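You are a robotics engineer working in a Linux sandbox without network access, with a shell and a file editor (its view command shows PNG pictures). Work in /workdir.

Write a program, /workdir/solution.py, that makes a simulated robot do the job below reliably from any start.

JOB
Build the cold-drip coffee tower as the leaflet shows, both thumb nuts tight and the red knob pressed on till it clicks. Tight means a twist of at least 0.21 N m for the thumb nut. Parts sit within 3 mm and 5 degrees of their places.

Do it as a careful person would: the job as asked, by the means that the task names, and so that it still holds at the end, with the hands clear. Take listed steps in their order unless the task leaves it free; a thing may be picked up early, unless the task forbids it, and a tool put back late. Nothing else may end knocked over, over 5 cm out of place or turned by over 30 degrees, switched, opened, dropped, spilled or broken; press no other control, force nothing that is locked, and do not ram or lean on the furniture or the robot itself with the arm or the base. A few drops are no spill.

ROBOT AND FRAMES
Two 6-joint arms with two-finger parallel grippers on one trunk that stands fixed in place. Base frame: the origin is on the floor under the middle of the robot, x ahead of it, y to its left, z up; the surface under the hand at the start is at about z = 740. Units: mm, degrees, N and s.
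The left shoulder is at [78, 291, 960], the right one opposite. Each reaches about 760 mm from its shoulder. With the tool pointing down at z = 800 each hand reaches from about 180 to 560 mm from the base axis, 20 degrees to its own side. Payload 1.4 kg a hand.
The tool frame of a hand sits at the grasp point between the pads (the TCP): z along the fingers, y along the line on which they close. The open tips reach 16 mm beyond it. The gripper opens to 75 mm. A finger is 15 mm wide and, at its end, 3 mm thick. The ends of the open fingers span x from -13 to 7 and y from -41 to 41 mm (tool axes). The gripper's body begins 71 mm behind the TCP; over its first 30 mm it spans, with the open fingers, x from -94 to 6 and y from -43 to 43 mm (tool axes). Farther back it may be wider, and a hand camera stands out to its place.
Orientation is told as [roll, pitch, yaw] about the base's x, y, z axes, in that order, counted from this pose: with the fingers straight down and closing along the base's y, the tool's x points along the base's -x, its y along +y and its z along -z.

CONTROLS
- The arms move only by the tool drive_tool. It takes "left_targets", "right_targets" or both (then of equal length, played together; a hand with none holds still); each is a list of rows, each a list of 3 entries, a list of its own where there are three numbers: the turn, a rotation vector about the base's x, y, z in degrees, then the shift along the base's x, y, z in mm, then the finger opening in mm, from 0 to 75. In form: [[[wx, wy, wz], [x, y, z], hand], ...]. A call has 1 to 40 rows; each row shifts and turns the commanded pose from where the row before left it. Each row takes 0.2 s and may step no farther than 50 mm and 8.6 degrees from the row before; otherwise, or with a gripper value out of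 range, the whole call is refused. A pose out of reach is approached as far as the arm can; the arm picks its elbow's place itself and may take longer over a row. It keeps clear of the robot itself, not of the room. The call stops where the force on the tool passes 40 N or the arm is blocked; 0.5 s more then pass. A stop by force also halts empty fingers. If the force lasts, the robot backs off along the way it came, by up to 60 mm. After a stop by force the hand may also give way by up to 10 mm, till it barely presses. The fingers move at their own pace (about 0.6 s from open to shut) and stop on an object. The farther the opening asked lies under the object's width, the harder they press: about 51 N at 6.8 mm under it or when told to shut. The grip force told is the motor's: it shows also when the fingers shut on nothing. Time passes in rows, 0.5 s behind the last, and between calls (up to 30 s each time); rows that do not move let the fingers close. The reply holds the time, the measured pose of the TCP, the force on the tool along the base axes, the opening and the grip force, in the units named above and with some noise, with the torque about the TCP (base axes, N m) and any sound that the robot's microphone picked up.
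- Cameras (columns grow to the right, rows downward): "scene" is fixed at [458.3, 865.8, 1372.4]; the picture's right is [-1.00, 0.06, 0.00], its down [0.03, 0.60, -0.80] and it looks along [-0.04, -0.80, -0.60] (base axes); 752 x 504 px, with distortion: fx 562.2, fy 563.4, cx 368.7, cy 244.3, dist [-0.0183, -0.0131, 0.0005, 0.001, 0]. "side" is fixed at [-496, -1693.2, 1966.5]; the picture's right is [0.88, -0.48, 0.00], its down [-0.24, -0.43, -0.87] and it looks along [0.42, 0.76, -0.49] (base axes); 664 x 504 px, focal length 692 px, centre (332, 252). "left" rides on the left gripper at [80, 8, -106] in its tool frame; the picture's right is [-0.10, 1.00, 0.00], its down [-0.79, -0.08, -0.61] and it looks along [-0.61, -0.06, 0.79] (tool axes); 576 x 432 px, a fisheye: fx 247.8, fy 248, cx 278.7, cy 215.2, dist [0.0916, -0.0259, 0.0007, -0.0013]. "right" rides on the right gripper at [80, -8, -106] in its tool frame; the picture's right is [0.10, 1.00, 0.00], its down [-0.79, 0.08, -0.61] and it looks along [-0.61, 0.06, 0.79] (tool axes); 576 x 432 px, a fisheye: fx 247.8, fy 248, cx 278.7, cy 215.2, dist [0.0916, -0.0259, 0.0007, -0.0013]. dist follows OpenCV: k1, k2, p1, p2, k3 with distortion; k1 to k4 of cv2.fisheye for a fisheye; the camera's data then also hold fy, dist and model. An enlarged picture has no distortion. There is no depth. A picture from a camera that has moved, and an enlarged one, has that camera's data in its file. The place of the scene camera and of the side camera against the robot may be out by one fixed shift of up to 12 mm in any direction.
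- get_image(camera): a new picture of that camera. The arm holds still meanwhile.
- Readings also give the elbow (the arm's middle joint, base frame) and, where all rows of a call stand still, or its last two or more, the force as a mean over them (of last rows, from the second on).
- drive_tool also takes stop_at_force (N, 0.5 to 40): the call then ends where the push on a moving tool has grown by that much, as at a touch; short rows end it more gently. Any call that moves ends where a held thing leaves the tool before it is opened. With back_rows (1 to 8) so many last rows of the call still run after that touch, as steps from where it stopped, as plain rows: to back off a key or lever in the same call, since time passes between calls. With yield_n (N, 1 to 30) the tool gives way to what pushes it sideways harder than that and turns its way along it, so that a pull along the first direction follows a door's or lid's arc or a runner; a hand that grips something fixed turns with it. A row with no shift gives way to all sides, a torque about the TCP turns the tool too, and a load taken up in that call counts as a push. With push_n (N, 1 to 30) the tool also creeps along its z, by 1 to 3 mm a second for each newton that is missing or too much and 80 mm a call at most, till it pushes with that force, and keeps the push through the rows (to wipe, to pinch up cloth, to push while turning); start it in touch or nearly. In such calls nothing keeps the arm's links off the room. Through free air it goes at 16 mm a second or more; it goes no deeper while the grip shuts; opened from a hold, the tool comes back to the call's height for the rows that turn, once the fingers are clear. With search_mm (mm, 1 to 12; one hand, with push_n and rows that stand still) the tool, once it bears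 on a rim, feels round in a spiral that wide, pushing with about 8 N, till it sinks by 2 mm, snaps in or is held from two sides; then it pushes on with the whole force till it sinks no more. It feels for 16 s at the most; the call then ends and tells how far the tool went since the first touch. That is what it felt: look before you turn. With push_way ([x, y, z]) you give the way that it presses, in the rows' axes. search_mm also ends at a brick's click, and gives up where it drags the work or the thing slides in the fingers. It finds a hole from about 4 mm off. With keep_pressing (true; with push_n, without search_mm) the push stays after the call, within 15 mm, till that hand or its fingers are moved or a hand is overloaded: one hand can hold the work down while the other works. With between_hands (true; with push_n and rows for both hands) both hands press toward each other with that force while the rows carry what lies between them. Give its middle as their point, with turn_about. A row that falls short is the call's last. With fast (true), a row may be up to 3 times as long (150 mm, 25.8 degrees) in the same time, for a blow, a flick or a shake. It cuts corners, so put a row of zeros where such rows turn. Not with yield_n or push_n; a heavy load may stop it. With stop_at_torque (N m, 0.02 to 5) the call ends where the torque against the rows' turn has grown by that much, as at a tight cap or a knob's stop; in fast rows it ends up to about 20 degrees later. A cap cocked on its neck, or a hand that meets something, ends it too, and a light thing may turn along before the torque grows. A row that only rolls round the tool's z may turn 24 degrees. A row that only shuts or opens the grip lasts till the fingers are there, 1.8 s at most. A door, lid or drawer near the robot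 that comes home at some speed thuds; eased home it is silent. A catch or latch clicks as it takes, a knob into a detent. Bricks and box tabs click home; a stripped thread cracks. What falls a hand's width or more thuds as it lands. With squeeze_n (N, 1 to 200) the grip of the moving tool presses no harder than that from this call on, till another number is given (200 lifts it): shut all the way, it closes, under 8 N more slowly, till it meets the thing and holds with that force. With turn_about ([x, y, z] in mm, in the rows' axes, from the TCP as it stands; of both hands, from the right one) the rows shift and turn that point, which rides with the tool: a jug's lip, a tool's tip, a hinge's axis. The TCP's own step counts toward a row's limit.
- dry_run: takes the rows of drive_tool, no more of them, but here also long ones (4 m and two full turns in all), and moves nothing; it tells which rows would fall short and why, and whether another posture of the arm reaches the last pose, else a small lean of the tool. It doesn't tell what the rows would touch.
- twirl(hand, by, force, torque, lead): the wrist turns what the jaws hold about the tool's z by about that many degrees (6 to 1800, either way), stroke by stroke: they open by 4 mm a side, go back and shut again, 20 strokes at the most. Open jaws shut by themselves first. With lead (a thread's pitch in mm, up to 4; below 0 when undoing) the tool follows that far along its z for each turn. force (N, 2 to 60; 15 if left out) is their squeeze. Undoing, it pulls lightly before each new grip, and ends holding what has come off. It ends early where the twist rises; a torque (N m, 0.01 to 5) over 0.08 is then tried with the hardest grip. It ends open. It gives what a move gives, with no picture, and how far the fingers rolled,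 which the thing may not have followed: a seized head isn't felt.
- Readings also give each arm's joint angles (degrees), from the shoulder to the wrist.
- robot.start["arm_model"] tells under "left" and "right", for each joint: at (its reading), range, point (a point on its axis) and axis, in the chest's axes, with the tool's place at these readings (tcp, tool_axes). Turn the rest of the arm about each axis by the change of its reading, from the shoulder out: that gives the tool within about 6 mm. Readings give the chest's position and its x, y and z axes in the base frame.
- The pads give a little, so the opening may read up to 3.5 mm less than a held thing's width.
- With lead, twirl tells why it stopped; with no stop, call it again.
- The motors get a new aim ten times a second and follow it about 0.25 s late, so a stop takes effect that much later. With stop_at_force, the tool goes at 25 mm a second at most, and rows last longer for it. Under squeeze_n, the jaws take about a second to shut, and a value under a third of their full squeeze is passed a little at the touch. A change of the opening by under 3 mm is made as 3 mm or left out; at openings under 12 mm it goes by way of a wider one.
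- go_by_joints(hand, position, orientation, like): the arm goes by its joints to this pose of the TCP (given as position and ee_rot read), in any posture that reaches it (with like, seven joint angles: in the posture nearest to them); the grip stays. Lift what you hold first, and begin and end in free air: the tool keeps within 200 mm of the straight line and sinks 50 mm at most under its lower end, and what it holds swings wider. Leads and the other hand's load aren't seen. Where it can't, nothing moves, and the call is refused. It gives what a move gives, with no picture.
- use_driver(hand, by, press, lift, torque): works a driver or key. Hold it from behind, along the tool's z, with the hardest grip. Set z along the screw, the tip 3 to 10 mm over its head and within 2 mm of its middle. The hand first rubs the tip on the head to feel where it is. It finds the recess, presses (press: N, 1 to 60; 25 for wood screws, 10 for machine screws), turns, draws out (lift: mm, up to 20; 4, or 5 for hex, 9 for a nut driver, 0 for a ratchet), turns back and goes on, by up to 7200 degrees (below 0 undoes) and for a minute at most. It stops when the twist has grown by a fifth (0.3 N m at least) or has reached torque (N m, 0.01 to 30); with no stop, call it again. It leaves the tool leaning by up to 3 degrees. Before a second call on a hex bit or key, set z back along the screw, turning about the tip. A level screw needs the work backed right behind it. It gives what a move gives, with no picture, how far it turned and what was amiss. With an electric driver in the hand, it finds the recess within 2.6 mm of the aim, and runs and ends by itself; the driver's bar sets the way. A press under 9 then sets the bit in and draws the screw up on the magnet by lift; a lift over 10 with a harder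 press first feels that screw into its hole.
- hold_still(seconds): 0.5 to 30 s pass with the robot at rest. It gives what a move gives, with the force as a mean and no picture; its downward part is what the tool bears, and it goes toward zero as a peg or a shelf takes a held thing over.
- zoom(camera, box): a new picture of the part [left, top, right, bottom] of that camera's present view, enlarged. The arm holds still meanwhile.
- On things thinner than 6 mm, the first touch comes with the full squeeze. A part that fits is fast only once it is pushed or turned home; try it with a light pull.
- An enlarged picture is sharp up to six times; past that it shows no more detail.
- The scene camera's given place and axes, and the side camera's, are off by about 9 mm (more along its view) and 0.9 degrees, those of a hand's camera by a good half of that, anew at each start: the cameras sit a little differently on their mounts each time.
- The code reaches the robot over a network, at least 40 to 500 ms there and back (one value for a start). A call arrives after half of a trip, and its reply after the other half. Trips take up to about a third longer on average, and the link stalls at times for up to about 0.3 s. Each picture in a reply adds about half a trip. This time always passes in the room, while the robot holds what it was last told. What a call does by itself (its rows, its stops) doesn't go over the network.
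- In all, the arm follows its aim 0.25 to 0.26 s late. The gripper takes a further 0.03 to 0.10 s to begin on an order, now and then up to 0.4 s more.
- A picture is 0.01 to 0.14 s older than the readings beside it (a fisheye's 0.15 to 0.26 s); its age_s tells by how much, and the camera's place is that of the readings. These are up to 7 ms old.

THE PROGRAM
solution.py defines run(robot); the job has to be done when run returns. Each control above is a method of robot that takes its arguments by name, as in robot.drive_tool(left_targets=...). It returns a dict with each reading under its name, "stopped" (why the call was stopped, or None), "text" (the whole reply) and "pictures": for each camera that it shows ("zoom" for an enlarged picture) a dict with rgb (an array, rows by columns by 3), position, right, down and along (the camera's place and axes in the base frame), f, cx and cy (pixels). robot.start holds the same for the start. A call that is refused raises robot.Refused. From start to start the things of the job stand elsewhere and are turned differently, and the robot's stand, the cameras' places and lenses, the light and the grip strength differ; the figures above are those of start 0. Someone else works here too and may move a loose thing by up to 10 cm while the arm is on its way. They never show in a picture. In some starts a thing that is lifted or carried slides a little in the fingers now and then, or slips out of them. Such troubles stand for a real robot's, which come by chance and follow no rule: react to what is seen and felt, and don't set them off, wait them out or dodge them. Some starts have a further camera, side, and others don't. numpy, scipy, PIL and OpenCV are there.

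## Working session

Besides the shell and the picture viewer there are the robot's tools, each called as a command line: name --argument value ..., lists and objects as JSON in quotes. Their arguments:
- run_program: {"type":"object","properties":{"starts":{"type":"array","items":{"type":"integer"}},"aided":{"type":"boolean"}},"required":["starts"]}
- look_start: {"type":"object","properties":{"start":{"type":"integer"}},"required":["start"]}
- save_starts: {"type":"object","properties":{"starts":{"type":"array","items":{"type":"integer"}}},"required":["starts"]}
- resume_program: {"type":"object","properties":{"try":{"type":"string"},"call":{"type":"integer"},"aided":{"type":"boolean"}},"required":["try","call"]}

Start 0 reads:
t: 0.0
left_position: [290.2, 166.2, 991.1]
left_ee_rot: [-0.6, -0.2, -0.4]
left_contact_force: [0.8, -0.4, -0.3]
left_torque: [0.01, -0.03, -0.02]
left_grip_width: 75.1
left_grip_force: 0.0
left_joint angles: [25.9, 6.8, 0.0, 94.8, 77.9, 89.6, 25.5]
left_elbow: [106.1, 278.0, 1222.0]
right_position: [312.5, -119.0, 968.2]
right_ee_rot: [0.6, -0.2, 0.5]
right_contact_force: [-0.9, -0.6, 0.2]
right_torque: [-0.01, -0.02, -0.02]
right_grip_width: 75.1
right_grip_force: 0.1
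right_joint angles: [31.3, 16.2, 0.0, 88.7, 74.7, 89.6, 30.8]
right_elbow: [139.9, -251.0, 1214.0]
chest position: [-0.1, 0.1, 959.9]
chest axes: [[1.0, 0.0, 0.0], [0.0, 1.0, 0.0], [0.0, 0.0, 1.0]]
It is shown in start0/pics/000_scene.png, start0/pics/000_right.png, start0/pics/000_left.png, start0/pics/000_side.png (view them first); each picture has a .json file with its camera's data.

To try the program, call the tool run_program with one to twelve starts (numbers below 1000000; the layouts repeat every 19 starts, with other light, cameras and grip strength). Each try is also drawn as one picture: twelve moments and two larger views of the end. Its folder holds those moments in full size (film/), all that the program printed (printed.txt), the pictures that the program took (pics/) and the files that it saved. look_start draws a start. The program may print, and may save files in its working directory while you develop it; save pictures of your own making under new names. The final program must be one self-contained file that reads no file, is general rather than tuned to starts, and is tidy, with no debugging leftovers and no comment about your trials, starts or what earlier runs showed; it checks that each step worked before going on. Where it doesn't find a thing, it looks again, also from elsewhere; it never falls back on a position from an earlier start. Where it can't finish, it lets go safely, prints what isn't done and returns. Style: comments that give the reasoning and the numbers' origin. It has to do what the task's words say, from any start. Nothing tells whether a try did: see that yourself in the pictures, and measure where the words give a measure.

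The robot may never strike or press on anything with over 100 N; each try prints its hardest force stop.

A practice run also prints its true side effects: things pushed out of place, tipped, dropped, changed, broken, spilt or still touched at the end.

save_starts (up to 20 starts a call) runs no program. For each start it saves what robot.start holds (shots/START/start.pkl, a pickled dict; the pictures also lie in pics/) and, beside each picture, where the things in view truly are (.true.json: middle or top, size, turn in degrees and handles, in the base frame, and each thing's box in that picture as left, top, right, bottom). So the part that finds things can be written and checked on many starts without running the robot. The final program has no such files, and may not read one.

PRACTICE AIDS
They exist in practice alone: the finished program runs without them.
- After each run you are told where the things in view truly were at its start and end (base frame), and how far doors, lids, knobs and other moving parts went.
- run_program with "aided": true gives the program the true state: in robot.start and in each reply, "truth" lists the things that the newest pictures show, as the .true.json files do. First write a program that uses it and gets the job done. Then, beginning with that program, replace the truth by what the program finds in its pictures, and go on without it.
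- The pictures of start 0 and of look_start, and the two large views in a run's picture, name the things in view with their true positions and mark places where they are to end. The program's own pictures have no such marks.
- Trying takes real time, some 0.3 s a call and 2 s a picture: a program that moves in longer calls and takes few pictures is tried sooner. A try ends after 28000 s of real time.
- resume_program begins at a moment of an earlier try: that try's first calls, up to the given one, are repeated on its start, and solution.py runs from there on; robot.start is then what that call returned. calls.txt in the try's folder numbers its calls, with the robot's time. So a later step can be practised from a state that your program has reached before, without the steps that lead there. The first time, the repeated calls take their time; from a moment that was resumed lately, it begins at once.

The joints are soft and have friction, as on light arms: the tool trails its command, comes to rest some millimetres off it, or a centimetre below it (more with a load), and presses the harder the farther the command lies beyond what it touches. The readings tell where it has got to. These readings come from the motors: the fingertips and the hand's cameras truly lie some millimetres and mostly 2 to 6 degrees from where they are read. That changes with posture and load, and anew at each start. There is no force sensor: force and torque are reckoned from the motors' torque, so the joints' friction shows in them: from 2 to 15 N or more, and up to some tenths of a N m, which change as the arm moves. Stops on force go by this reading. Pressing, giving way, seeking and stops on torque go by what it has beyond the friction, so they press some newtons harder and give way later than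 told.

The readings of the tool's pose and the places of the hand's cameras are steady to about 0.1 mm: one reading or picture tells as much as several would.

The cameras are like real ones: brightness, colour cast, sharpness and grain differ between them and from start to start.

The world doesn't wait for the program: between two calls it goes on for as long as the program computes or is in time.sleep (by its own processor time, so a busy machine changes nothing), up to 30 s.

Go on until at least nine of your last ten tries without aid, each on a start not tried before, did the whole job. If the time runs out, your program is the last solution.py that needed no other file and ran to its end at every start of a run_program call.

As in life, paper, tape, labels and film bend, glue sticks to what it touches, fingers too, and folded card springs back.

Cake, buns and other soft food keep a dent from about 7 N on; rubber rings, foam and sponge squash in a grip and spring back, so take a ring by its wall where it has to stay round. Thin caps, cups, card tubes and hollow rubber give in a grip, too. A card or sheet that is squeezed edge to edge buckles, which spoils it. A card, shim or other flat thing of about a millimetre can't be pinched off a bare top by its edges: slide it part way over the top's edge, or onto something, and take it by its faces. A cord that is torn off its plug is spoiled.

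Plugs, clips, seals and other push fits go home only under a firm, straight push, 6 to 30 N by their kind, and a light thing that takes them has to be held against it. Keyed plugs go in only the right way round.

```bash
cd /workdir; ls -laR . | head -50; cat start0/pics/*.json; nproc; free -g; python3 -c "import cv2, scipy, numpy; print(cv2.__version__, scipy.__version__, numpy.__version__)"
```

```text
.:
total 16
drwxr-xr-x  4 agent agent 4096 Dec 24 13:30 .
drwxr-xr-x 22 root  root  4096 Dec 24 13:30 ..
drwxr-xr-x  2 agent agent 4096 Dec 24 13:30 pics
drwxr-xr-x  3 agent agent 4096 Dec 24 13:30 start0

./pics:
total 8
drwxr-xr-x 2 agent agent 4096 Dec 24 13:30 .
drwxr-xr-x 4 agent agent 4096 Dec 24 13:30 ..

./start0:
total 12
drwxr-xr-x 3 agent agent 4096 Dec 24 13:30 .
drwxr-xr-x 4 agent agent 4096 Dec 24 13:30 ..
drwxr-xr-x 2 agent agent 4096 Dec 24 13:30 pics

./start0/pics:
total 1772
drwxr-xr-x 2 agent agent   4096 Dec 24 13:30 .
drwxr-xr-x 3 agent agent   4096 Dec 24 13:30 ..
-rw-r--r-- 1 agent agent    274 Jan  1  1970 000_left.json
-rw-r--r-- 1 agent agent 378790 Jan  1  1970 000_left.png
-rw-r--r-- 1 agent agent    273 Jan  1  1970 000_right.json
-rw-r--r-- 1 agent agent 301610 Jan  1  1970 000_right.png
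-rw-r--r-- 1 agent agent    273 Jan  1  1970 000_scene.json
-rw-r--r-- 1 agent agent 583978 Jan  1  1970 000_scene.png
-rw-r--r-- 1 agent agent    194 Jan  1  1970 000_side.json
-rw-r--r-- 1 agent agent 519770 Jan  1  1970 000_side.png
{"position": [210.7, 175.4, 1097.4], "right": [0.1053, 0.9944, -0.0097], "down": [0.7843, -0.077, 0.6157], "along": [0.6115, -0.0725, -0.7879], "f": 247.8, "cx": 278.7, "cy": 215.2, "fy": 248.0, "dist": [0.0916, -0.0259, 0.0007, -0.0013], "model": "fisheye", "age_s": 0.226}{"position": [233.6, -128.6, 1074.1], "right": [-0.1051, 0.9945, 0.0093], "down": [0.7849, 0.0773, 0.6148], "along": [0.6107, 0.072, -0.7886], "f": 247.8, "cx": 278.7, "cy": 215.2, "fy": 248.0, "dist": [0.0916, -0.0259, 0.0007, -0.0013], "model": "fisheye", "age_s": 0.252}{"position": [458.3, 865.8, 1372.4], "right": [-0.9985, 0.0556, 0.0], "down": [0.0336, 0.6027, -0.7973], "along": [-0.0443, -0.796, -0.6036], "f": 562.2, "cx": 368.7, "cy": 244.3, "fy": 563.4, "dist": [-0.0183, -0.0131, 0.0005, 0.001, 0], "model": "radial", "age_s": 0.043}{"position": [-496.0, -1693.2, 1966.5], "right": [0.877, -0.4804, 0.0], "down": [-0.2368, -0.4324, -0.87], "along": [0.418, 0.7631, -0.493], "f": 692.4, "cx": 332.0, "cy": 252.0, "age_s": 0.026}2
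               total        used        free      shared  buff/cache   available
Mem:               3           0           3           0           0           3
Swap:              0           0           0
4.12.0 1.16.1 2.3.5
```

View /workdir/start0/pics/000_scene.png

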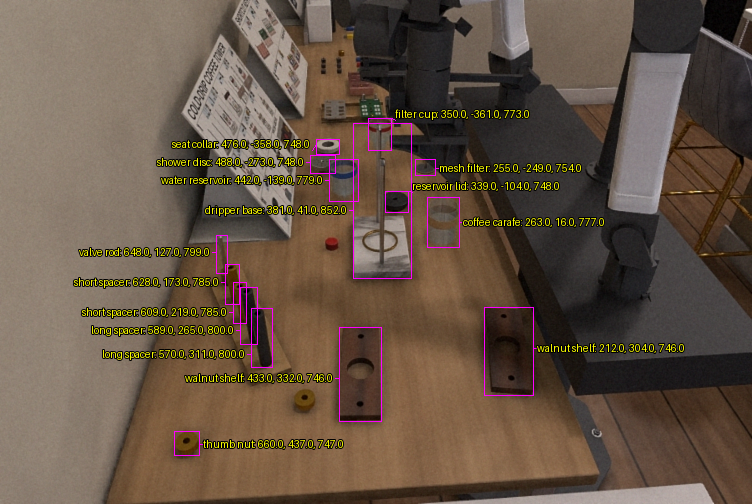

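View /workdir/start0/pics/000_right.png

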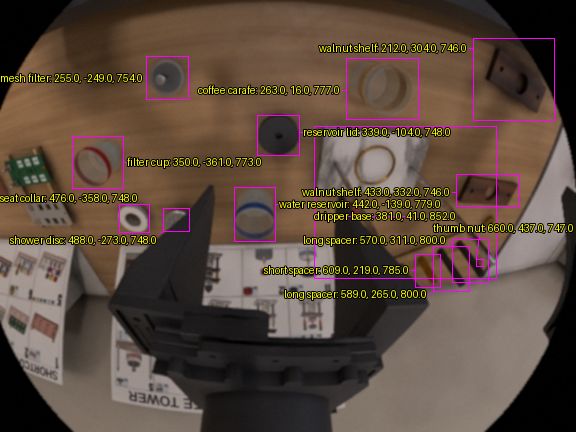

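View /workdir/start0/pics/000_left.png

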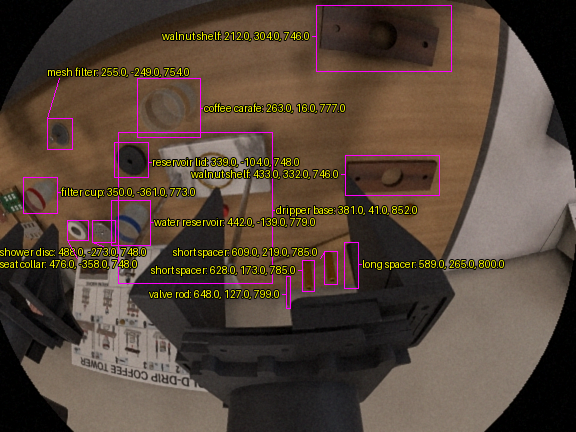

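View /workdir/start0/pics/000_side.png

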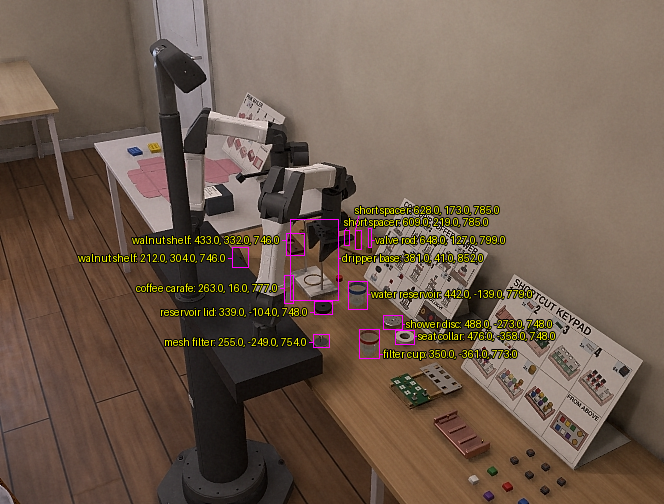

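save_starts --starts '[0,1,2,3,4,5,6,7,8,9,10,11,12,13,14,15,16,17,18]'

```text
shots/0: start.pkl, pics/000_scene.true.json, pics/000_right.true.json, pics/000_left.true.json, pics/000_side.true.json
shots/1: start.pkl, pics/000_scene.true.json, pics/000_right.true.json, pics/000_left.true.json, pics/000_side.true.json
shots/2: start.pkl, pics/000_scene.true.json, pics/000_right.true.json, pics/000_left.true.json, pics/000_side.true.json
shots/3: start.pkl, pics/000_scene.true.json, pics/000_right.true.json, pics/000_left.true.json, pics/000_side.true.json
shots/4: start.pkl, pics/000_scene.true.json, pics/000_right.true.json, pics/000_left.true.json, pics/000_side.true.json
shots/5: start.pkl, pics/000_scene.true.json, pics/000_right.true.json, pics/000_left.true.json, pics/000_side.true.json
shots/6: start.pkl, pics/000_scene.true.json, pics/000_right.true.json, pics/000_left.true.json, pics/000_side.true.json
shots/7: start.pkl, pics/000_scene.true.json, pics/000_right.true.json, pics/000_left.true.json, pics/000_side.true.json
shots/8: start.pkl, pics/000_scene.true.json, pics/000_right.true.json, pics/000_left.true.json, pics/000_side.true.json
shots/9: start.pkl, pics/000_scene.true.json, pics/000_right.true.json, pics/000_left.true.json, pics/000_side.true.json
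shots/10: start.pkl, pics/000_scene.true.json, pics/000_right.true.json, pics/000_left.true.json, pics/000_side.true.json
shots/11: start.pkl, pics/000_scene.true.json, pics/000_right.true.json, pics/000_left.true.json, pics/000_side.true.json
shots/12: start.pkl, pics/000_scene.true.json, pics/000_right.true.json, pics/000_left.true.json, pics/000_side.true.json
shots/13: start.pkl, pics/000_scene.true.json, pics/000_right.true.json, pics/000_left.true.json, pics/000_side.true.json
shots/14: start.pkl, pics/000_scene.true.json, pics/000_right.true.json, pics/000_left.true.json, pics/000_side.true.json
shots/15: start.pkl, pics/000_scene.true.json, pics/000_right.true.json, pics/000_left.true.json, pics/000_side.true.json
shots/16: start.pkl, pics/000_scene.true.json, pics/000_right.true.json, pics/000_left.true.json, pics/000_side.true.json
shots/17: start.pkl, pics/000_scene.true.json, pics/000_right.true.json, pics/000_left.true.json, pics/000_side.true.json
shots/18: start.pkl, pics/000_scene.true.json, pics/000_right.true.json, pics/000_left.true.json, pics/000_side.true.json
```

```bash
cd /workdir; cat > solution.py <<'EOF'
import numpy as np
def run(robot):
    print({k:(v if k not in('pictures',) else None) for k,v in robot.start.items()})
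    print([m for m in dir(robot)])
    r=robot.zoom(camera="scene", box=[170,30,310,240])
    print(r['text'])
    r=robot.zoom(camera="side", box=[355,190,505,350])
    r=robot.drive_tool(right_targets=[[[0,-8,0],[5,0,5],75]]*7)
    print(r['text'])
    print({k:(v if k not in('pictures',) else None) for k,v in r.items()})
    r=robot.get_image(camera="right")
    print(r['text'])
EOF
```

```text
(no output)
```

run_program --starts '[0]' --aided true

```text
start 0: the program ran to its end; ended at 3 s after 4 calls; force stops 0; side effects: none; picture: runs/002_start0/film.png
truly, at the start (base frame, mm): dripper base middle [381.0, 41.0, 852.0], turned -92.0 degrees; long spacer middle [570.0, 311.0, 800.0], turned -67.0 degrees; short spacer middle [609.0, 219.0, 785.0], turned -67.0 degrees; walnut shelf middle [433.0, 332.0, 746.0], turned -93.0 degrees; long spacer middle [589.0, 265.0, 800.0], turned -67.0 degrees; short spacer middle [628.0, 173.0, 785.0], turned -67.0 degrees; walnut shelf middle [212.0, 304.0, 746.0], turned 80.0 degrees; coffee carafe middle [263.0, 16.0, 777.0], turned 3.0 degrees; filter cup middle [350.0, -361.0, 773.0], turned -100.0 degrees; mesh filter middle [255.0, -249.0, 754.0], turned -115.0 degrees; shower disc middle [488.0, -273.0, 748.0], turned -101.0 degrees; seat collar middle [476.0, -358.0, 748.0], turned -3.0 degrees; water reservoir middle [442.0, -139.0, 779.0], turned -32.0 degrees; valve rod middle [648.0, 127.0, 799.0], turned -67.0 degrees; reservoir lid middle [339.0, -104.0, 748.0], turned 123.0 degrees; thumb nut middle [660.0, 437.0, 747.0], turned 158.0 degrees
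truly, at the end (base frame, mm): dripper base middle [381.0, 41.0, 852.0], turned -92.0 degrees; long spacer middle [570.0, 311.0, 800.0], turned -67.0 degrees; short spacer middle [609.0, 219.0, 785.0], turned -67.0 degrees; walnut shelf middle [433.0, 332.0, 746.0], turned -93.0 degrees; long spacer middle [589.0, 265.0, 800.0], turned -67.0 degrees; short spacer middle [628.0, 173.0, 785.0], turned -67.0 degrees; walnut shelf middle [212.0, 304.0, 746.0], turned 80.0 degrees; coffee carafe middle [263.0, 16.0, 777.0], turned 3.0 degrees; filter cup middle [350.0, -361.0, 773.0], turned -100.0 degrees; mesh filter middle [255.0, -249.0, 754.0], turned -115.0 degrees; shower disc middle [488.0, -273.0, 748.0], turned -101.0 degrees; seat collar middle [476.0, -358.0, 748.0], turned -3.0 degrees; water reservoir middle [442.0, -139.0, 779.0], turned -32.0 degrees; valve rod middle [648.0, 127.0, 799.0], turned -67.0 degrees; reservoir lid middle [339.0, -104.0, 748.0], turned 123.0 degrees; thumb nut middle [660.0, 437.0, 747.0], turned 158.0 degrees
.0, -338.0, 1214.0], "right joints allow a turn about the tool's z of": [90.0, -150.0], 'chest position': [-0.1, 0.1, 959.9], 'chest axes': [[1.0, 0.0, 0.0], [0.0, 1.0, 0.0], [0.0, 0.0, 1.0]], 'truth': [{'name': 'dripper base', 'centre': [381.0, 41.0, 852.0], 'size': [170.0, 100.0, 223.0], 'yaw': -92.0, 'tilt': 0, 'foot_top_z': [740.0, 963.0]}, {'name': 'long spacer', 'centre': [570.0, 311.0, 800.0], 'size': [18.0, 18.0, 100.0], 'yaw': -67.0, 'tilt': 0, 'foot_top_z': [750.0, 850.0]}, {'name': 'short spacer', 'centre': [609.0, 219.0, 785.0], 'size': [18.0, 18.0, 70.0], 'yaw': -67.0, 'tilt': 0, 'foot_top_z': [750.0, 820.0]}, {'name': 'walnut shelf', 'centre': [433.0, 332.0, 746.0], 'size': [160.0, 56.0, 12.0], 'yaw': -93.0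, 'tilt': 0, 'foot_top_z': [740.0, 752.0]}, {'name': 'long spacer', 'centre': [589.0, 265.0, 800.0], 'size': [18.0, 18.0, 100.0], 'yaw': -67.0, 'tilt': 0, 'foot_top_z': [750.0, 850.0]}, {'name': 'short spacer', 'centre': [628.0, 173.0, 785.0], 'size': [18.0, 18.0, 70.0], 'yaw': -67.0, 'tilt': 0, 'foot_top_z': [750.0, 820.0]}, {'name': 'walnut shelf', 'centre': [212.0, 304.0, 746.0], 'size': [160.0, 56.0, 12.0], 'yaw': 80.0, 'tilt': 0, 'foot_top_z': [740.0, 752.0]}, {'name': 'coffee carafe', 'centre': [263.0, 16.0, 777.0], 'size': [56.0, 56.0, 74.0], 'yaw': 3.0, 'tilt': 0, 'foot_top_z': [740.0, 814.0]}, {'name': 'filter cup', 'centre': [350.0, -361.0, 773.0], 'size': [57.0, 57.0, 66.0], 'yaw': -100.0, 'tilt': 0, 'foot_top_z': [740.0, 806.0]}, {'name': 'mesh filter', 'centre': [255.0, -249.0, 754.0], 'size': [48.0, 48.0, 28.0], 'yaw': -115.0, 'tilt': 0, 'foot_top_z': [740.0, 768.0]}, {'name': 'shower disc', 'centre': [488.0, -273.0, 748.0], 'size': [56.0, 56.0, 17.0], 'yaw': -101.0, 'tilt': 0, 'foot_top_z': [740.0, 757.0]}, {'name': 'seat collar', 'centre': [476.0, -358.0, 748.0], 'size': [56.0, 56.0, 17.0], 'yaw': -3.0, 'tilt': 0, 'foot_top_z': [740.0, 757.0]}, {'name': 'water reservoir', 'centre': [442.0, -139.0, 779.0], 'size': [57.0, 57.0, 78.0], 'yaw': -32.0, 'tilt': 0, 'foot_top_z': [740.0, 818.0]}, {'name': 'valve rod', 'centre': [648.0, 127.0, 799.0], 'size': [8.0, 8.0, 98.0], 'yaw': -67.0, 'tilt': 0, 'foot_top_z': [750.0, 848.0]}, {'name': 'reservoir lid', 'centre': [339.0, -104.0, 748.0], 'size': [56.0, 56.0, 17.0], 'yaw': 123.0, 'tilt': 0, 'foot_top_z': [740.0, 757.0]}, {'name': 'thumb nut', 'centre': [660.0, 437.0, 747.0], 'size': [28.0, 28.0, 14.0], 'yaw': 158.0, 'tilt': 0, 'foot_top_z': [740.0, 754.0]}], 'pictures': None}
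taken
```

```bash
cd /workdir; ls -R runs | head -60; cat runs/002_start0/printed.txt | cut -c1-6000; cat runs/002_start0/calls.txt; cat shots/0/pics/000_scene.true.json
```

```text
runs:
002_start0

runs/002_start0:
calls.txt
film
film.png
pics
printed.txt
solution.py

runs/002_start0/film:
00_0s.png
01_0s.png
02_0s.png
03_0s.png
04_0s.png
05_0s.png
06_3s.png
07_3s.png
08_3s.png
09_3s.png
10_3s.png
11_3s.png

runs/002_start0/pics:
000_left.json
000_left.png
000_right.json
000_right.png
000_scene.json
000_scene.png
000_side.json
000_side.png
001_zoom.json
001_zoom.png
002_zoom.json
002_zoom.png
004_right.json
004_right.png
{'stopped': None, 'text': 't: 0.0\nleft_position: [290.2, 166.2, 991.1]\nleft_ee_rot: [-0.6, -0.2, -0.4]\nleft_contact_force: [0.8, -0.4, -0.3]\nleft_torque: [0.01, -0.03, -0.02]\nleft_grip_width: 75.1\nleft_grip_force: 0.0\nleft_joint angles: [25.9, 6.8, 0.0, 94.8, 77.9, 89.6, 25.5]\nleft_elbow: [106.1, 278.0, 1222.0]\nright_position: [312.5, -119.0, 968.2]\nright_ee_rot: [0.6, -0.2, 0.5]\nright_contact_force: [-0.9, -0.6, 0.2]\nright_torque: [-0.01, -0.02, -0.02]\nright_grip_width: 75.1\nright_grip_force: 0.1\nright_joint angles: [31.3, 16.2, 0.0, 88.7, 74.7, 89.6, 30.8]\nright_elbow: [139.9, -251.0, 1214.0]\nchest position: [-0.1, 0.1, 959.9]\nchest axes: [[1.0, 0.0, 0.0], [0.0, 1.0, 0.0], [0.0, 0.0, 1.0]]', 't': 0.0, 'left_position': [290.2, 166.2, 991.1], 'left_ee_rot': [-0.6, -0.2, -0.4], 'left_contact_force': [0.8, -0.4, -0.3], 'left_torque': [0.01, -0.03, -0.02], 'left_grip_width': 75.1, 'left_grip_force': 0.0, 'left_joint angles': [25.9, 6.8, 0.0, 94.8, 77.9, 89.6, 25.5], 'left_elbow': [106.1, 278.0, 1222.0], 'right_position': [312.5, -119.0, 968.2], 'right_ee_rot': [0.6, -0.2, 0.5], 'right_contact_force': [-0.9, -0.6, 0.2], 'right_torque':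 [-0.01, -0.02, -0.02], 'right_grip_width': 75.1, 'right_grip_force': 0.1, 'right_joint angles': [31.3, 16.2, 0.0, 88.7, 74.7, 89.6, 30.8], 'right_elbow': [139.9, -251.0, 1214.0], 'chest position': [-0.1, 0.1, 959.9], 'chest axes': [[1.0, 0.0, 0.0], [0.0, 1.0, 0.0], [0.0, 0.0, 1.0]], 'truth': [{'name': 'dripper base', 'centre': [381.0, 41.0, 852.0], 'size': [170.0, 100.0, 223.0], 'yaw': -92.0, 'tilt': 0, 'foot_top_z': [740.0, 963.0]}, {'name': 'long spacer', 'centre': [570.0, 311.0, 800.0], 'size': [18.0, 18.0, 100.0], 'yaw': -67.0, 'tilt': 0, 'foot_top_z': [750.0, 850.0]}, {'name': 'short spacer', 'centre': [609.0, 219.0, 785.0], 'size': [18.0, 18.0, 70.0], 'yaw': -67.0, 'tilt': 0, 'foot_top_z': [750.0, 820.0]}, {'name': 'walnut shelf', 'centre': [433.0, 332.0, 746.0], 'size': [160.0, 56.0, 12.0], 'yaw': -93.0, 'tilt': 0, 'foot_top_z': [740.0, 752.0]}, {'name': 'long spacer', 'centre': [589.0, 265.0, 800.0], 'size': [18.0, 18.0, 100.0], 'yaw': -67.0, 'tilt': 0, 'foot_top_z': [750.0, 850.0]}, {'name': 'short spacer', 'centre': [628.0, 173.0, 785.0], 'size': [18.0, 18.0, 70.0], 'yaw': -67.0, 'tilt': 0, 'foot_top_z': [750.0, 820.0]}, {'name': 'walnut shelf', 'centre': [212.0, 304.0, 746.0], 'size': [160.0, 56.0, 12.0], 'yaw': 80.0, 'tilt': 0, 'foot_top_z': [740.0, 752.0]}, {'name': 'coffee carafe', 'centre': [263.0, 16.0, 777.0], 'size': [56.0, 56.0, 74.0], 'yaw': 3.0, 'tilt': 0, 'foot_top_z': [740.0, 814.0]}, {'name': 'filter cup', 'centre': [350.0, -361.0, 773.0], 'size': [57.0, 57.0, 66.0], 'yaw': -100.0, 'tilt': 0, 'foot_top_z': [740.0, 806.0]}, {'name': 'mesh filter', 'centre': [255.0, -249.0, 754.0], 'size': [48.0, 48.0, 28.0], 'yaw': -115.0, 'tilt': 0, 'foot_top_z': [740.0, 768.0]}, {'name': 'shower disc', 'centre': [488.0, -273.0, 748.0], 'size': [56.0, 56.0, 17.0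], 'yaw': -101.0, 'tilt': 0, 'foot_top_z': [740.0, 757.0]}, {'name': 'seat collar', 'centre': [476.0, -358.0, 748.0], 'size': [56.0, 56.0, 17.0], 'yaw': -3.0, 'tilt': 0, 'foot_top_z': [740.0, 757.0]}, {'name': 'water reservoir', 'centre': [442.0, -139.0, 779.0], 'size': [57.0, 57.0, 78.0], 'yaw': -32.0, 'tilt': 0, 'foot_top_z': [740.0, 818.0]}, {'name': 'valve rod', 'centre': [648.0, 127.0, 799.0], 'size': [8.0, 8.0, 98.0], 'yaw': -67.0, 'tilt': 0, 'foot_top_z': [750.0, 848.0]}, {'name': 'reservoir lid', 'centre': [339.0, -104.0, 748.0], 'size': [56.0, 56.0, 17.0], 'yaw': 123.0, 'tilt': 0, 'foot_top_z': [740.0, 757.0]}, {'name': 'thumb nut', 'centre': [660.0, 437.0, 747.0], 'size': [28.0, 28.0, 14.0], 'yaw': 158.0, 'tilt': 0, 'foot_top_z': [740.0, 754.0]}], 'pictures': None, 'arm_model': {'left': {'at': [25.85, 6.83, 0.0, 94.81, 77.91, 89.6, 25.45], 'range': [[-148.0, 173.0], [-88.0, 118.0], [0.0, 0.0], [2.0, 175.0], [-88.0, 88.0], [2.0, 178.0], [-118.0, 118.0]], 'point': [[60.0, 300.0, -40.9], [78.0, 291.3, 0.0], [78.0, 291.3, 0.0], [106.2, 277.6, 262.1], [333.1, 167.7, 271.5], [369.1, 150.2, 197.8], [333.7, 167.1, 162.2]], 'axis': [[0.0, 0.0, -1.0], [0.436, 0.8999, 0.0], [0.0, 0.0, 0.0], [0.436, 0.8999, 0.0], [0.436, 0.8999, 0.0], [0.8999, -0.436, 0.0079], [-0.0041, 0.0097, 0.9999]], 'slides': [False, False, False, False, False, False, False], 'tcp': [290.3, 166.1, 31.0], 'tool_axes': [[-1.0, 0.007, -0.0041], [0.007, 0.9999, -0.0097], [0.0041, -0.0097, -0.9999]]}, 'right': {'at': [31.26, 16.17, 0.0, 88.7, 74.68, 89.59, 30.79], 'range': [[-148.0, 173.0], [-88.0, 118.0], [0.0, 0.0], [2.0, 175.0], [-88.0, 88.0], [2.0, 178.0], [-118.0, 118.0]], 'point': [[60.0, -300.0, -40.9], [77.1, -289.6, 0.0], [77.1, -289.6, 0.0], [139.9, -251.5, 253.6], [355.5, -120.6, 248.7], [389.8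, -99.8, 175.0], [356.1, -119.9, 139.4]], 'axis': [[0.0, 0.0, 1.0], [-0.5189, 0.8548, 0.0], [0.0, 0.0, 0.0], [-0.5189, 0.8548, 0.0], [-0.5189, 0.8548, 0.0], [-0.8548, -0.5189, -0.0078], [0.0029, 0.0102, -0.9999]], 'slides': [False, False, False, False, False, False, False], 'tcp': [312.5, -119.0, 8.2], 'tool_axes': [[-1.0, -0.0081, -0.003], [-0.0082, 0.9999, 0.0101], [0.0029, 0.0102, -0.9999]]}}}
['Refused', '__class__', '__delattr__', '__dict__', '__dir__', '__doc__', '__eq__', '__firstlineno__', '__format__', '__ge__', '__getattr__', '__getattribute__', '__getstate__', '__gt__', '__hash__', '__init__', '__init_subclass__', '__le__', '__lt__', '__module__', '__ne__', '__new__', '__reduce__', '__reduce_ex__', '__repr__', '__setattr__', '__sizeof__', '__static_attributes__', '__str__', '__subclasshook__', '__weakref__', '_answer', '_n', 'start']
2.38 times; it has an f, cx and cy of its own
t: 2.5
left_position: [290.2, 166.2, 991.1]
left_ee_rot: [-0.6, -0.2, -0.4]
left_contact_force: [-0.4, 0.6, -0.4]
left_torque: [-0.02, -0.01, 0.0]
left_grip_width: 75.1
left_grip_force: 0.0
left_joint angles: [25.8, 6.8, 0.0, 94.8, 77.9, 89.6, 25.4]
left_elbow: [106.1, 278.0, 1222.0]
right_position: [345.6, -118.7, 999.9]
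right_ee_rot: [0.3, -55.0, 0.5]
right_contact_force: [0.4, 0.8, -0.2]
right_torque: [0.02, 0.02, 0.02]
right_grip_width: 75.1
right_grip_force: 0.0
right_joint angles: [45.8, -16.0, 0.0, 126.7, 24.0, 125.3, 30.0]
right_elbow: [23.0, -338.0, 1214.0]
right joints allow a turn about the tool's z of: [90.0, -150.0]
chest position: [-0.1, 0.1, 959.9]
chest axes: [[1.0, 0.0, 0.0], [0.0, 1.0, 0.0], [0.0, 0.0, 1.0]]
{'stopped': None, 'text': "t: 2.5\nleft_position: [290.2, 166.2, 991.1]\nleft_ee_rot: [-0.6, -0.2, -0.4]\nleft_contact_force: [-0.4, 0.6, -0.4]\nleft_torque: [-0.02, -0.01, 0.0]\nleft_grip_width: 75.1\nleft_grip_force: 0.0\nleft_joint angles: [25.8, 6.8, 0.0, 94.8, 77.9, 89.6, 25.4]\nleft_elbow: [106.1, 278.0, 1222.0]\nright_position: [345.6, -118.7, 999.9]\nright_ee_rot: [0.3, -55.0, 0.5]\nright_contact_force: [0.4, 0.8, -0.2]\nright_torque: [0.02, 0.02, 0.02]\nright_grip_width: 75.1\nright_grip_force: 0.0\nright_joint angles: [45.8, -16.0, 0.0, 126.7, 24.0, 125.3, 30.0]\nright_elbow: [23.0, -338.0, 1214.0]\nright joints allow a turn about the tool's z of: [90.0, -150.0]\nchest position: [-0.1, 0.1, 959.9]\nchest axes: [[1.0, 0.0, 0.0], [0.0, 1.0, 0.0], [0.0, 0.0, 1.0]]", 't': 2.5, 'left_position': [290.2, 166.2, 991.1], 'left_ee_rot': [-0.6, -0.2, -0.4], 'left_contact_force': [-0.4, 0.6, -0.4], 'left_torque': [-0.02, -0.01, 0.0], 'left_grip_width': 75.1, 'left_grip_force': 0.0, 'left_joint angles': [25.8, 6.8, 0.0, 94.8, 77.9, 89.6, 25.4], 'left_elbow': [106.1, 278.0, 1222.0], 'right_position': [345.6, -118.7, 999.9], 'right_ee_rot': [0.3, -55.0, 0.5], 'right_contact_force': [0.4, 0.8, -0.2], 'right_torque': [0.02, 0.02, 0.02], 'right_grip_width': 75.1, 'right_grip_force': 0.0, 'right_joint angles': [45.8, -16.0, 0.0, 126.7, 24.0, 125.3, 30.0], 'right_elbow': [23.0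, -338.0, 1214.0], "right joints allow a turn about the tool's z of": [90.0, -150.0], 'chest position': [-0.1, 0.1, 959.9], 'chest axes': [[1.0, 0.0, 0.0], [0.0, 1.0, 0.0], [0.0, 0.0, 1.0]], 'truth': [{'name': 'dripper base', 'centre': [381.0, 41.0, 852.0], 'size': [170.0, 100.0, 223.0], 'yaw': -92.0, 'tilt': 0, 'foot_top_z': [740.0, 963.0]}, {'name': 'long spacer', 'centre': [570.0, 311.0, 800.0], 'size': [18.0, 18.0, 100.0], 'yaw': -67.0, 'tilt': 0, 'foot_top_z': [750.0, 850.0]}, {'name': 'short spacer', 'centre': [609.0, 219.0, 785.0], 'size': [18.0, 18.0, 70.0], 'yaw': -67.0, 'tilt': 0, 'foot_top_z': [750.0, 820.0]}, {'name': 'walnut shelf', 'centre': [433.0, 332.0, 746.0], 'size': [160.0, 56.0, 12.0], 'yaw': -93.0, 'tilt': 0, 'foot_top_z': [740.0, 752.0]}, {'name': 'long spacer', 'centre': [589.0, 265.0, 800.0], 'size': [18.0, 18.0, 100.0], 'yaw': -67.0, 'tilt': 0, 'foot_top_z': [750.0, 850.0]}, {'name': 'short spacer', 'centre': [628.0, 173.0, 785.0], 'size': [18.0, 18.0, 70.0], 'yaw': -67.0, 'tilt': 0, 'foot_top_z': [750.0, 820.0]}, {'name': 'walnut shelf', 'centre': [212.0, 304.0, 746.0], 'size': [160.0, 56.0, 12.0], 'yaw': 80.0, 'tilt': 0, 'foot_top_z': [740.0, 752.0]}, {'name': 'coffee carafe', 'centre': [263.0, 16.0, 777.0], 'size': [56.0, 56.0, 74.0], 'yaw': 3.0, 'tilt': 0, 'foot_top_z': [740.0, 814.0]}, {'name': 'filter cup', 'centre': [350.0, -361.0, 773.0], 'size': [57.0, 57.0, 66.0], 'yaw': -100.0, 'tilt': 0, 'foot_top_z': [740.0, 806.0]}, {'name': 'mesh filter', 'centre': [255.0, -249.0, 754.0], 'size': [48.0, 48.0, 28.0], 'yaw': -115.0, 'tilt': 0, 'foot_top_z': [740.0, 768.0]}, {'name': 'shower disc', 'centre': [488.0, -273.0, 748.0], 'size': [56.0, 56.0, 17.0], 'yaw': -101.0, 'tilt': 0, 'foot_top_z': [740.0, 757.0]}, {'name': 'seat collar', 'centre': [476.0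, -358.0, 748.0], 'size': [56.0, 56.0, 17.0], 'yaw': -3.0, 'tilt': 0, 'foot_top_z': [740.0, 757.0]}, {'name': 'water reservoir', 'centre': [442.0, -139.0, 779.0], 'size': [57.0, 57.0, 78.0], 'yaw': -32.0, 'tilt': 0, 'foot_top_z': [740.0, 818.0]}, {'name': 'valve rod', 'centre': [648.0, 127.0, 799.0], 'size': [8.0, 8.0, 98.0], 'yaw': -67.0, 'tilt': 0, 'foot_top_z': [750.0, 848.0]}, {'name': 'reservoir lid', 'centre': [339.0, -104.0, 748.0], 'size': [56.0, 56.0, 17.0], 'yaw': 123.0, 'tilt': 0, 'foot_top_z': [740.0, 757.0]}, {'name': 'thumb nut', 'centre': [660.0, 437.0, 747.0], 'size': [28.0, 28.0, 14.0], 'yaw': 158.0, 'tilt': 0, 'foot_top_z': [740.0, 754.0]}], 'pictures': None}
taken
1 0.1 s zoom
2 0.3 s zoom
3 2.5 s drive_tool
4 2.6 s get_image
{"time_s": 0.0, "things": [{"name": "dripper base", "centre": [381.0, 41.0, 852.0], "size": [170.0, 100.0, 223.0], "yaw": -92.0, "tilt": 0, "foot_top_z": [740.0, 963.0], "box": [353, 123, 411, 278]}, {"name": "long spacer", "centre": [570.0, 311.0, 800.0], "size": [18.0, 18.0, 100.0], "yaw": -67.0, "tilt": 0, "foot_top_z": [750.0, 850.0], "box": [251, 308, 272, 367]}, {"name": "short spacer", "centre": [609.0, 219.0, 785.0], "size": [18.0, 18.0, 70.0], "yaw": -67.0, "tilt": 0, "foot_top_z": [750.0, 820.0], "box": [233, 282, 246, 323]}, {"name": "walnut shelf", "centre": [433.0, 332.0, 746.0], "size": [160.0, 56.0, 12.0], "yaw": -93.0, "tilt": 0, "foot_top_z": [740.0, 752.0], "box": [339, 327, 381, 421]}, {"name": "long spacer", "centre": [589.0, 265.0, 800.0], "size": [18.0, 18.0, 100.0], "yaw": -67.0, "tilt": 0, "foot_top_z": [750.0, 850.0], "box": [240, 287, 257, 344]}, {"name": "short spacer", "centre": [628.0, 173.0, 785.0], "size": [18.0, 18.0, 70.0], "yaw": -67.0, "tilt": 0, "foot_top_z": [750.0, 820.0], "box": [225, 264, 239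, 304]}, {"name": "walnut shelf", "centre": [212.0, 304.0, 746.0], "size": [160.0, 56.0, 12.0], "yaw": 80.0, "tilt": 0, "foot_top_z": [740.0, 752.0], "box": [484, 307, 533, 395]}, {"name": "coffee carafe", "centre": [263.0, 16.0, 777.0], "size": [56.0, 56.0, 74.0], "yaw": 3.0, "tilt": 0, "foot_top_z": [740.0, 814.0], "box": [427, 197, 459, 247]}, {"name": "filter cup", "centre": [350.0, -361.0, 773.0], "size": [57.0, 57.0, 66.0], "yaw": -100.0, "tilt": 0, "foot_top_z": [740.0, 806.0], "box": [368, 118, 391, 150]}, {"name": "mesh filter", "centre": [255.0, -249.0, 754.0], "size": [48.0, 48.0, 28.0], "yaw": -115.0, "tilt": 0, "foot_top_z": [740.0, 768.0], "box": [415, 159, 435, 175]}, {"name": "shower disc", "centre": [488.0, -273.0, 748.0], "size": [56.0, 56.0, 17.0], "yaw": -101.0, "tilt": 0, "foot_top_z": [740.0, 757.0], "box": [310, 155, 335, 173]}, {"name": "seat collar", "centre": [476.0, -358.0, 748.0], "size": [56.0, 56.0, 17.0], "yaw": -3.0, "tilt": 0, "foot_top_z": [740.0, 757.0], "box": [316, 139, 339, 154]}, {"name": "water reservoir", "centre": [442.0, -139.0, 779.0], "size": [57.0, 57.0, 78.0], "yaw": -32.0, "tilt": 0, "foot_top_z": [740.0, 818.0], "box": [329, 159, 358, 201]}, {"name": "valve rod", "centre": [648.0, 127.0, 799.0], "size": [8.0, 8.0, 98.0], "yaw": -67.0, "tilt": 0, "foot_top_z": [750.0, 848.0], "box": [216, 235, 227, 273]}, {"name": "reservoir lid", "centre": [339.0, -104.0, 748.0], "size": [56.0, 56.0, 17.0], "yaw": 123.0, "tilt": 0, "foot_top_z": [740.0, 757.0], "box": [385, 191, 408, 212]}, {"name": "thumb nut", "centre": [660.0, 437.0, 747.0], "size": [28.0, 28.0, 14.0], "yaw": 158.0, "tilt": 0, "foot_top_z": [740.0, 754.0], "box": [174, 431, 199, 455]}]}
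```

View /workdir/runs/002_start0/pics/001_zoom.png

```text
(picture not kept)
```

View /workdir/runs/002_start0/pics/002_zoom.png

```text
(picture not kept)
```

View /workdir/runs/002_start0/pics/004_right.png

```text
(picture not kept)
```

View /workdir/runs/002_start0/film.png

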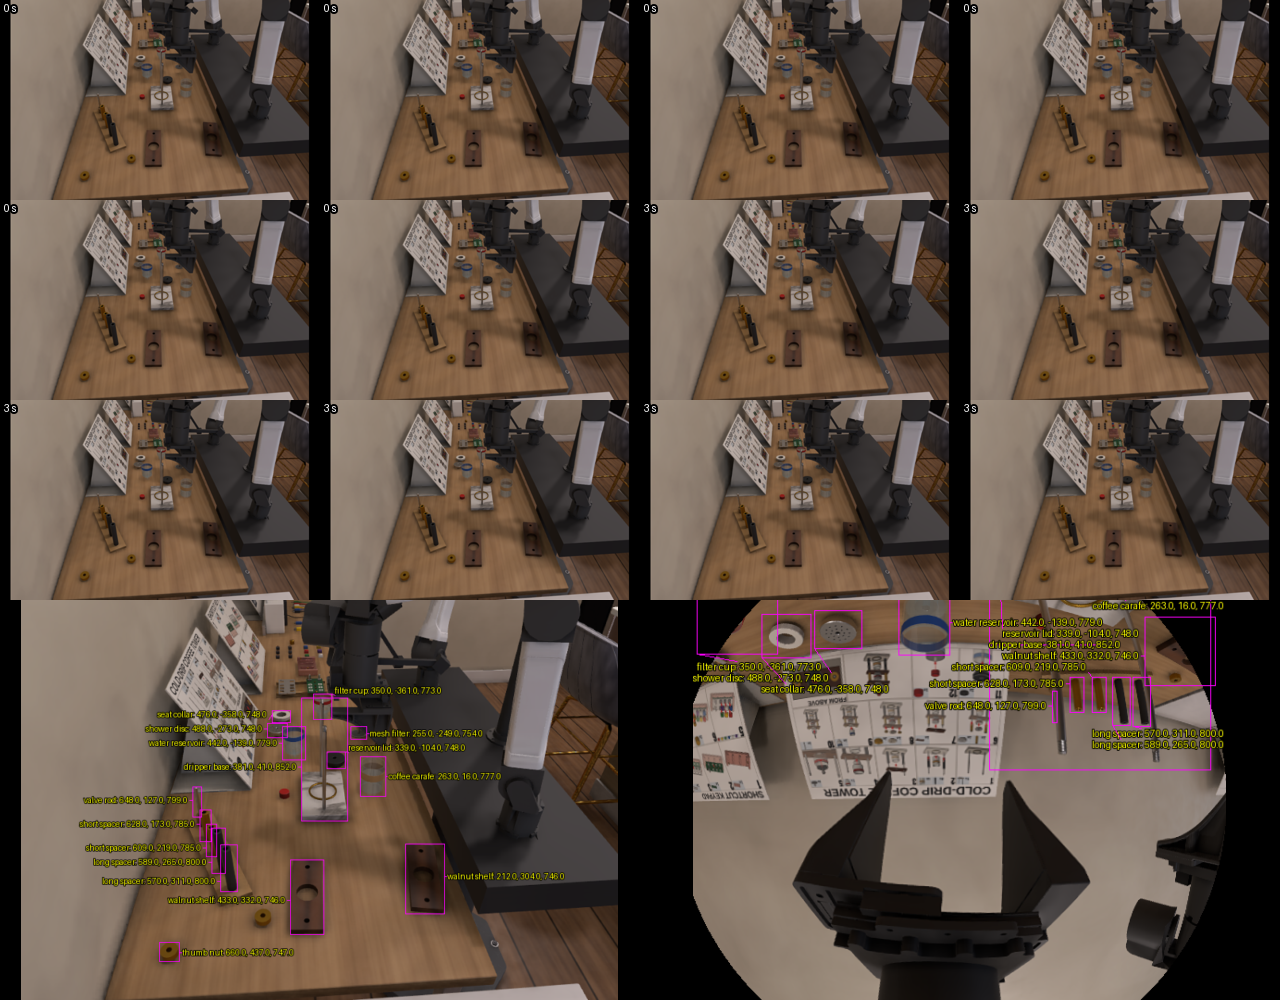

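```bash
cd /workdir; cat > solution.py <<'EOF'
import numpy as np
def run(robot):
    r=robot.drive_tool(right_targets=[[[0,-8,0],[10,-8,0],75]]*5)
    r=robot.drive_tool(right_targets=[[[0,0,0],[10,-8,0],75]]*5)
    r=robot.get_image(camera="right")
    for y in (70,140,210):
      for x in (130,210,290,370):
        r=robot.zoom(camera="right", box=[x-10,y-5,x+96,y+75])
        print(r['text'])
EOF
```

```text
(no output)
```

run_program --starts '[0]' --aided true

```text
start 0: the program ran to its end; ended at 6 s after 15 calls; force stops 0; side effects: none; picture: runs/003_start0/film.png
truly, at the start (base frame, mm): dripper base middle [381.0, 41.0, 852.0], turned -92.0 degrees; long spacer middle [570.0, 311.0, 800.0], turned -67.0 degrees; short spacer middle [609.0, 219.0, 785.0], turned -67.0 degrees; walnut shelf middle [433.0, 332.0, 746.0], turned -93.0 degrees; long spacer middle [589.0, 265.0, 800.0], turned -67.0 degrees; short spacer middle [628.0, 173.0, 785.0], turned -67.0 degrees; walnut shelf middle [212.0, 304.0, 746.0], turned 80.0 degrees; coffee carafe middle [263.0, 16.0, 777.0], turned 3.0 degrees; filter cup middle [350.0, -361.0, 773.0], turned -100.0 degrees; mesh filter middle [255.0, -249.0, 754.0], turned -115.0 degrees; shower disc middle [488.0, -273.0, 748.0], turned -101.0 degrees; seat collar middle [476.0, -358.0, 748.0], turned -3.0 degrees; water reservoir middle [442.0, -139.0, 779.0], turned -32.0 degrees; valve rod middle [648.0, 127.0, 799.0], turned -67.0 degrees; reservoir lid middle [339.0, -104.0, 748.0], turned 123.0 degrees; thumb nut middle [660.0, 437.0, 747.0], turned 158.0 degrees
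truly, at the end (base frame, mm): dripper base middle [381.0, 41.0, 852.0], turned -92.0 degrees; long spacer middle [570.0, 311.0, 800.0], turned -67.0 degrees; short spacer middle [609.0, 219.0, 785.0], turned -67.0 degrees; walnut shelf middle [433.0, 332.0, 746.0], turned -93.0 degrees; long spacer middle [589.0, 265.0, 800.0], turned -67.0 degrees; short spacer middle [628.0, 173.0, 785.0], turned -67.0 degrees; walnut shelf middle [212.0, 304.0, 746.0], turned 80.0 degrees; coffee carafe middle [263.0, 16.0, 777.0], turned 3.0 degrees; filter cup middle [350.0, -361.0, 773.0], turned -100.0 degrees; mesh filter middle [255.0, -249.0, 754.0], turned -115.0 degrees; shower disc middle [488.0, -273.0, 748.0], turned -101.0 degrees; seat collar middle [476.0, -358.0, 748.0], turned -3.0 degrees; water reservoir middle [442.0, -139.0, 779.0], turned -32.0 degrees; valve rod middle [648.0, 127.0, 799.0], turned -67.0 degrees; reservoir lid middle [339.0, -104.0, 748.0], turned 123.0 degrees; thumb nut middle [660.0, 437.0, 747.0], turned 158.0 degrees
3.95 times; it has an f, cx and cy of its own
4.81 times; it has an f, cx and cy of its own
4.65 times; it has an f, cx and cy of its own
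3.47 times; it has an f, cx and cy of its own
4.44 times; it has an f, cx and cy of its own
5.19 times; it has an f, cx and cy of its own
5.03 times; it has an f, cx and cy of its own
3.99 times; it has an f, cx and cy of its own
4.49 times; it has an f, cx and cy of its own
5.22 times; it has an f, cx and cy of its own
5.07 times; it has an f, cx and cy of its own
4.05 times; it has an f, cx and cy of its own
```

```bash
cd /workdir; ls runs/003_start0/pics; cat runs/003_start0/pics/004_zoom.json; python3 -c "
import cv2,glob,numpy as np
fs=sorted(glob.glob('runs/003_start0/pics/*zoom.png'))
ims=[cv2.imread(f) for f in fs]
print([i.shape for i in ims])
ims=[cv2.resize(i,(576,432)) for i in ims]
M=np.vstack([np.hstack(ims[i*4:i*4+4]) for i in range(3)])
cv2.imwrite('pics/m.png',M[::-1,::-1])
"
```

```text
000_left.json
000_left.png
000_right.json
000_right.png
000_scene.json
000_scene.png
000_side.json
000_side.png
003_right.json
003_right.png
004_zoom.json
004_zoom.png
005_zoom.json
005_zoom.png
006_zoom.json
006_zoom.png
007_zoom.json
007_zoom.png
008_zoom.json
008_zoom.png
009_zoom.json
009_zoom.png
010_zoom.json
010_zoom.png
011_zoom.json
011_zoom.png
012_zoom.json
012_zoom.png
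014_zoom.json
014_zoom.png
015_zoom.json
015_zoom.png
016_zoom.json
016_zoom.png
{"position": [281.4, -208.4, 996.6], "right": [-0.0747, 0.9951, -0.0642], "down": [0.214, 0.0789, 0.9737], "along": [0.974, 0.059, -0.2189], "f": 979.1, "cx": 790.6, "cy": 804.8, "age_s": 0.249}[(576, 576, 3), (576, 576, 3), (576, 576, 3), (576, 576, 3), (576, 576, 3), (576, 576, 3), (576, 576, 3), (576, 576, 3), (576, 576, 3), (576, 576, 3), (576, 576, 3), (576, 576, 3)]
```

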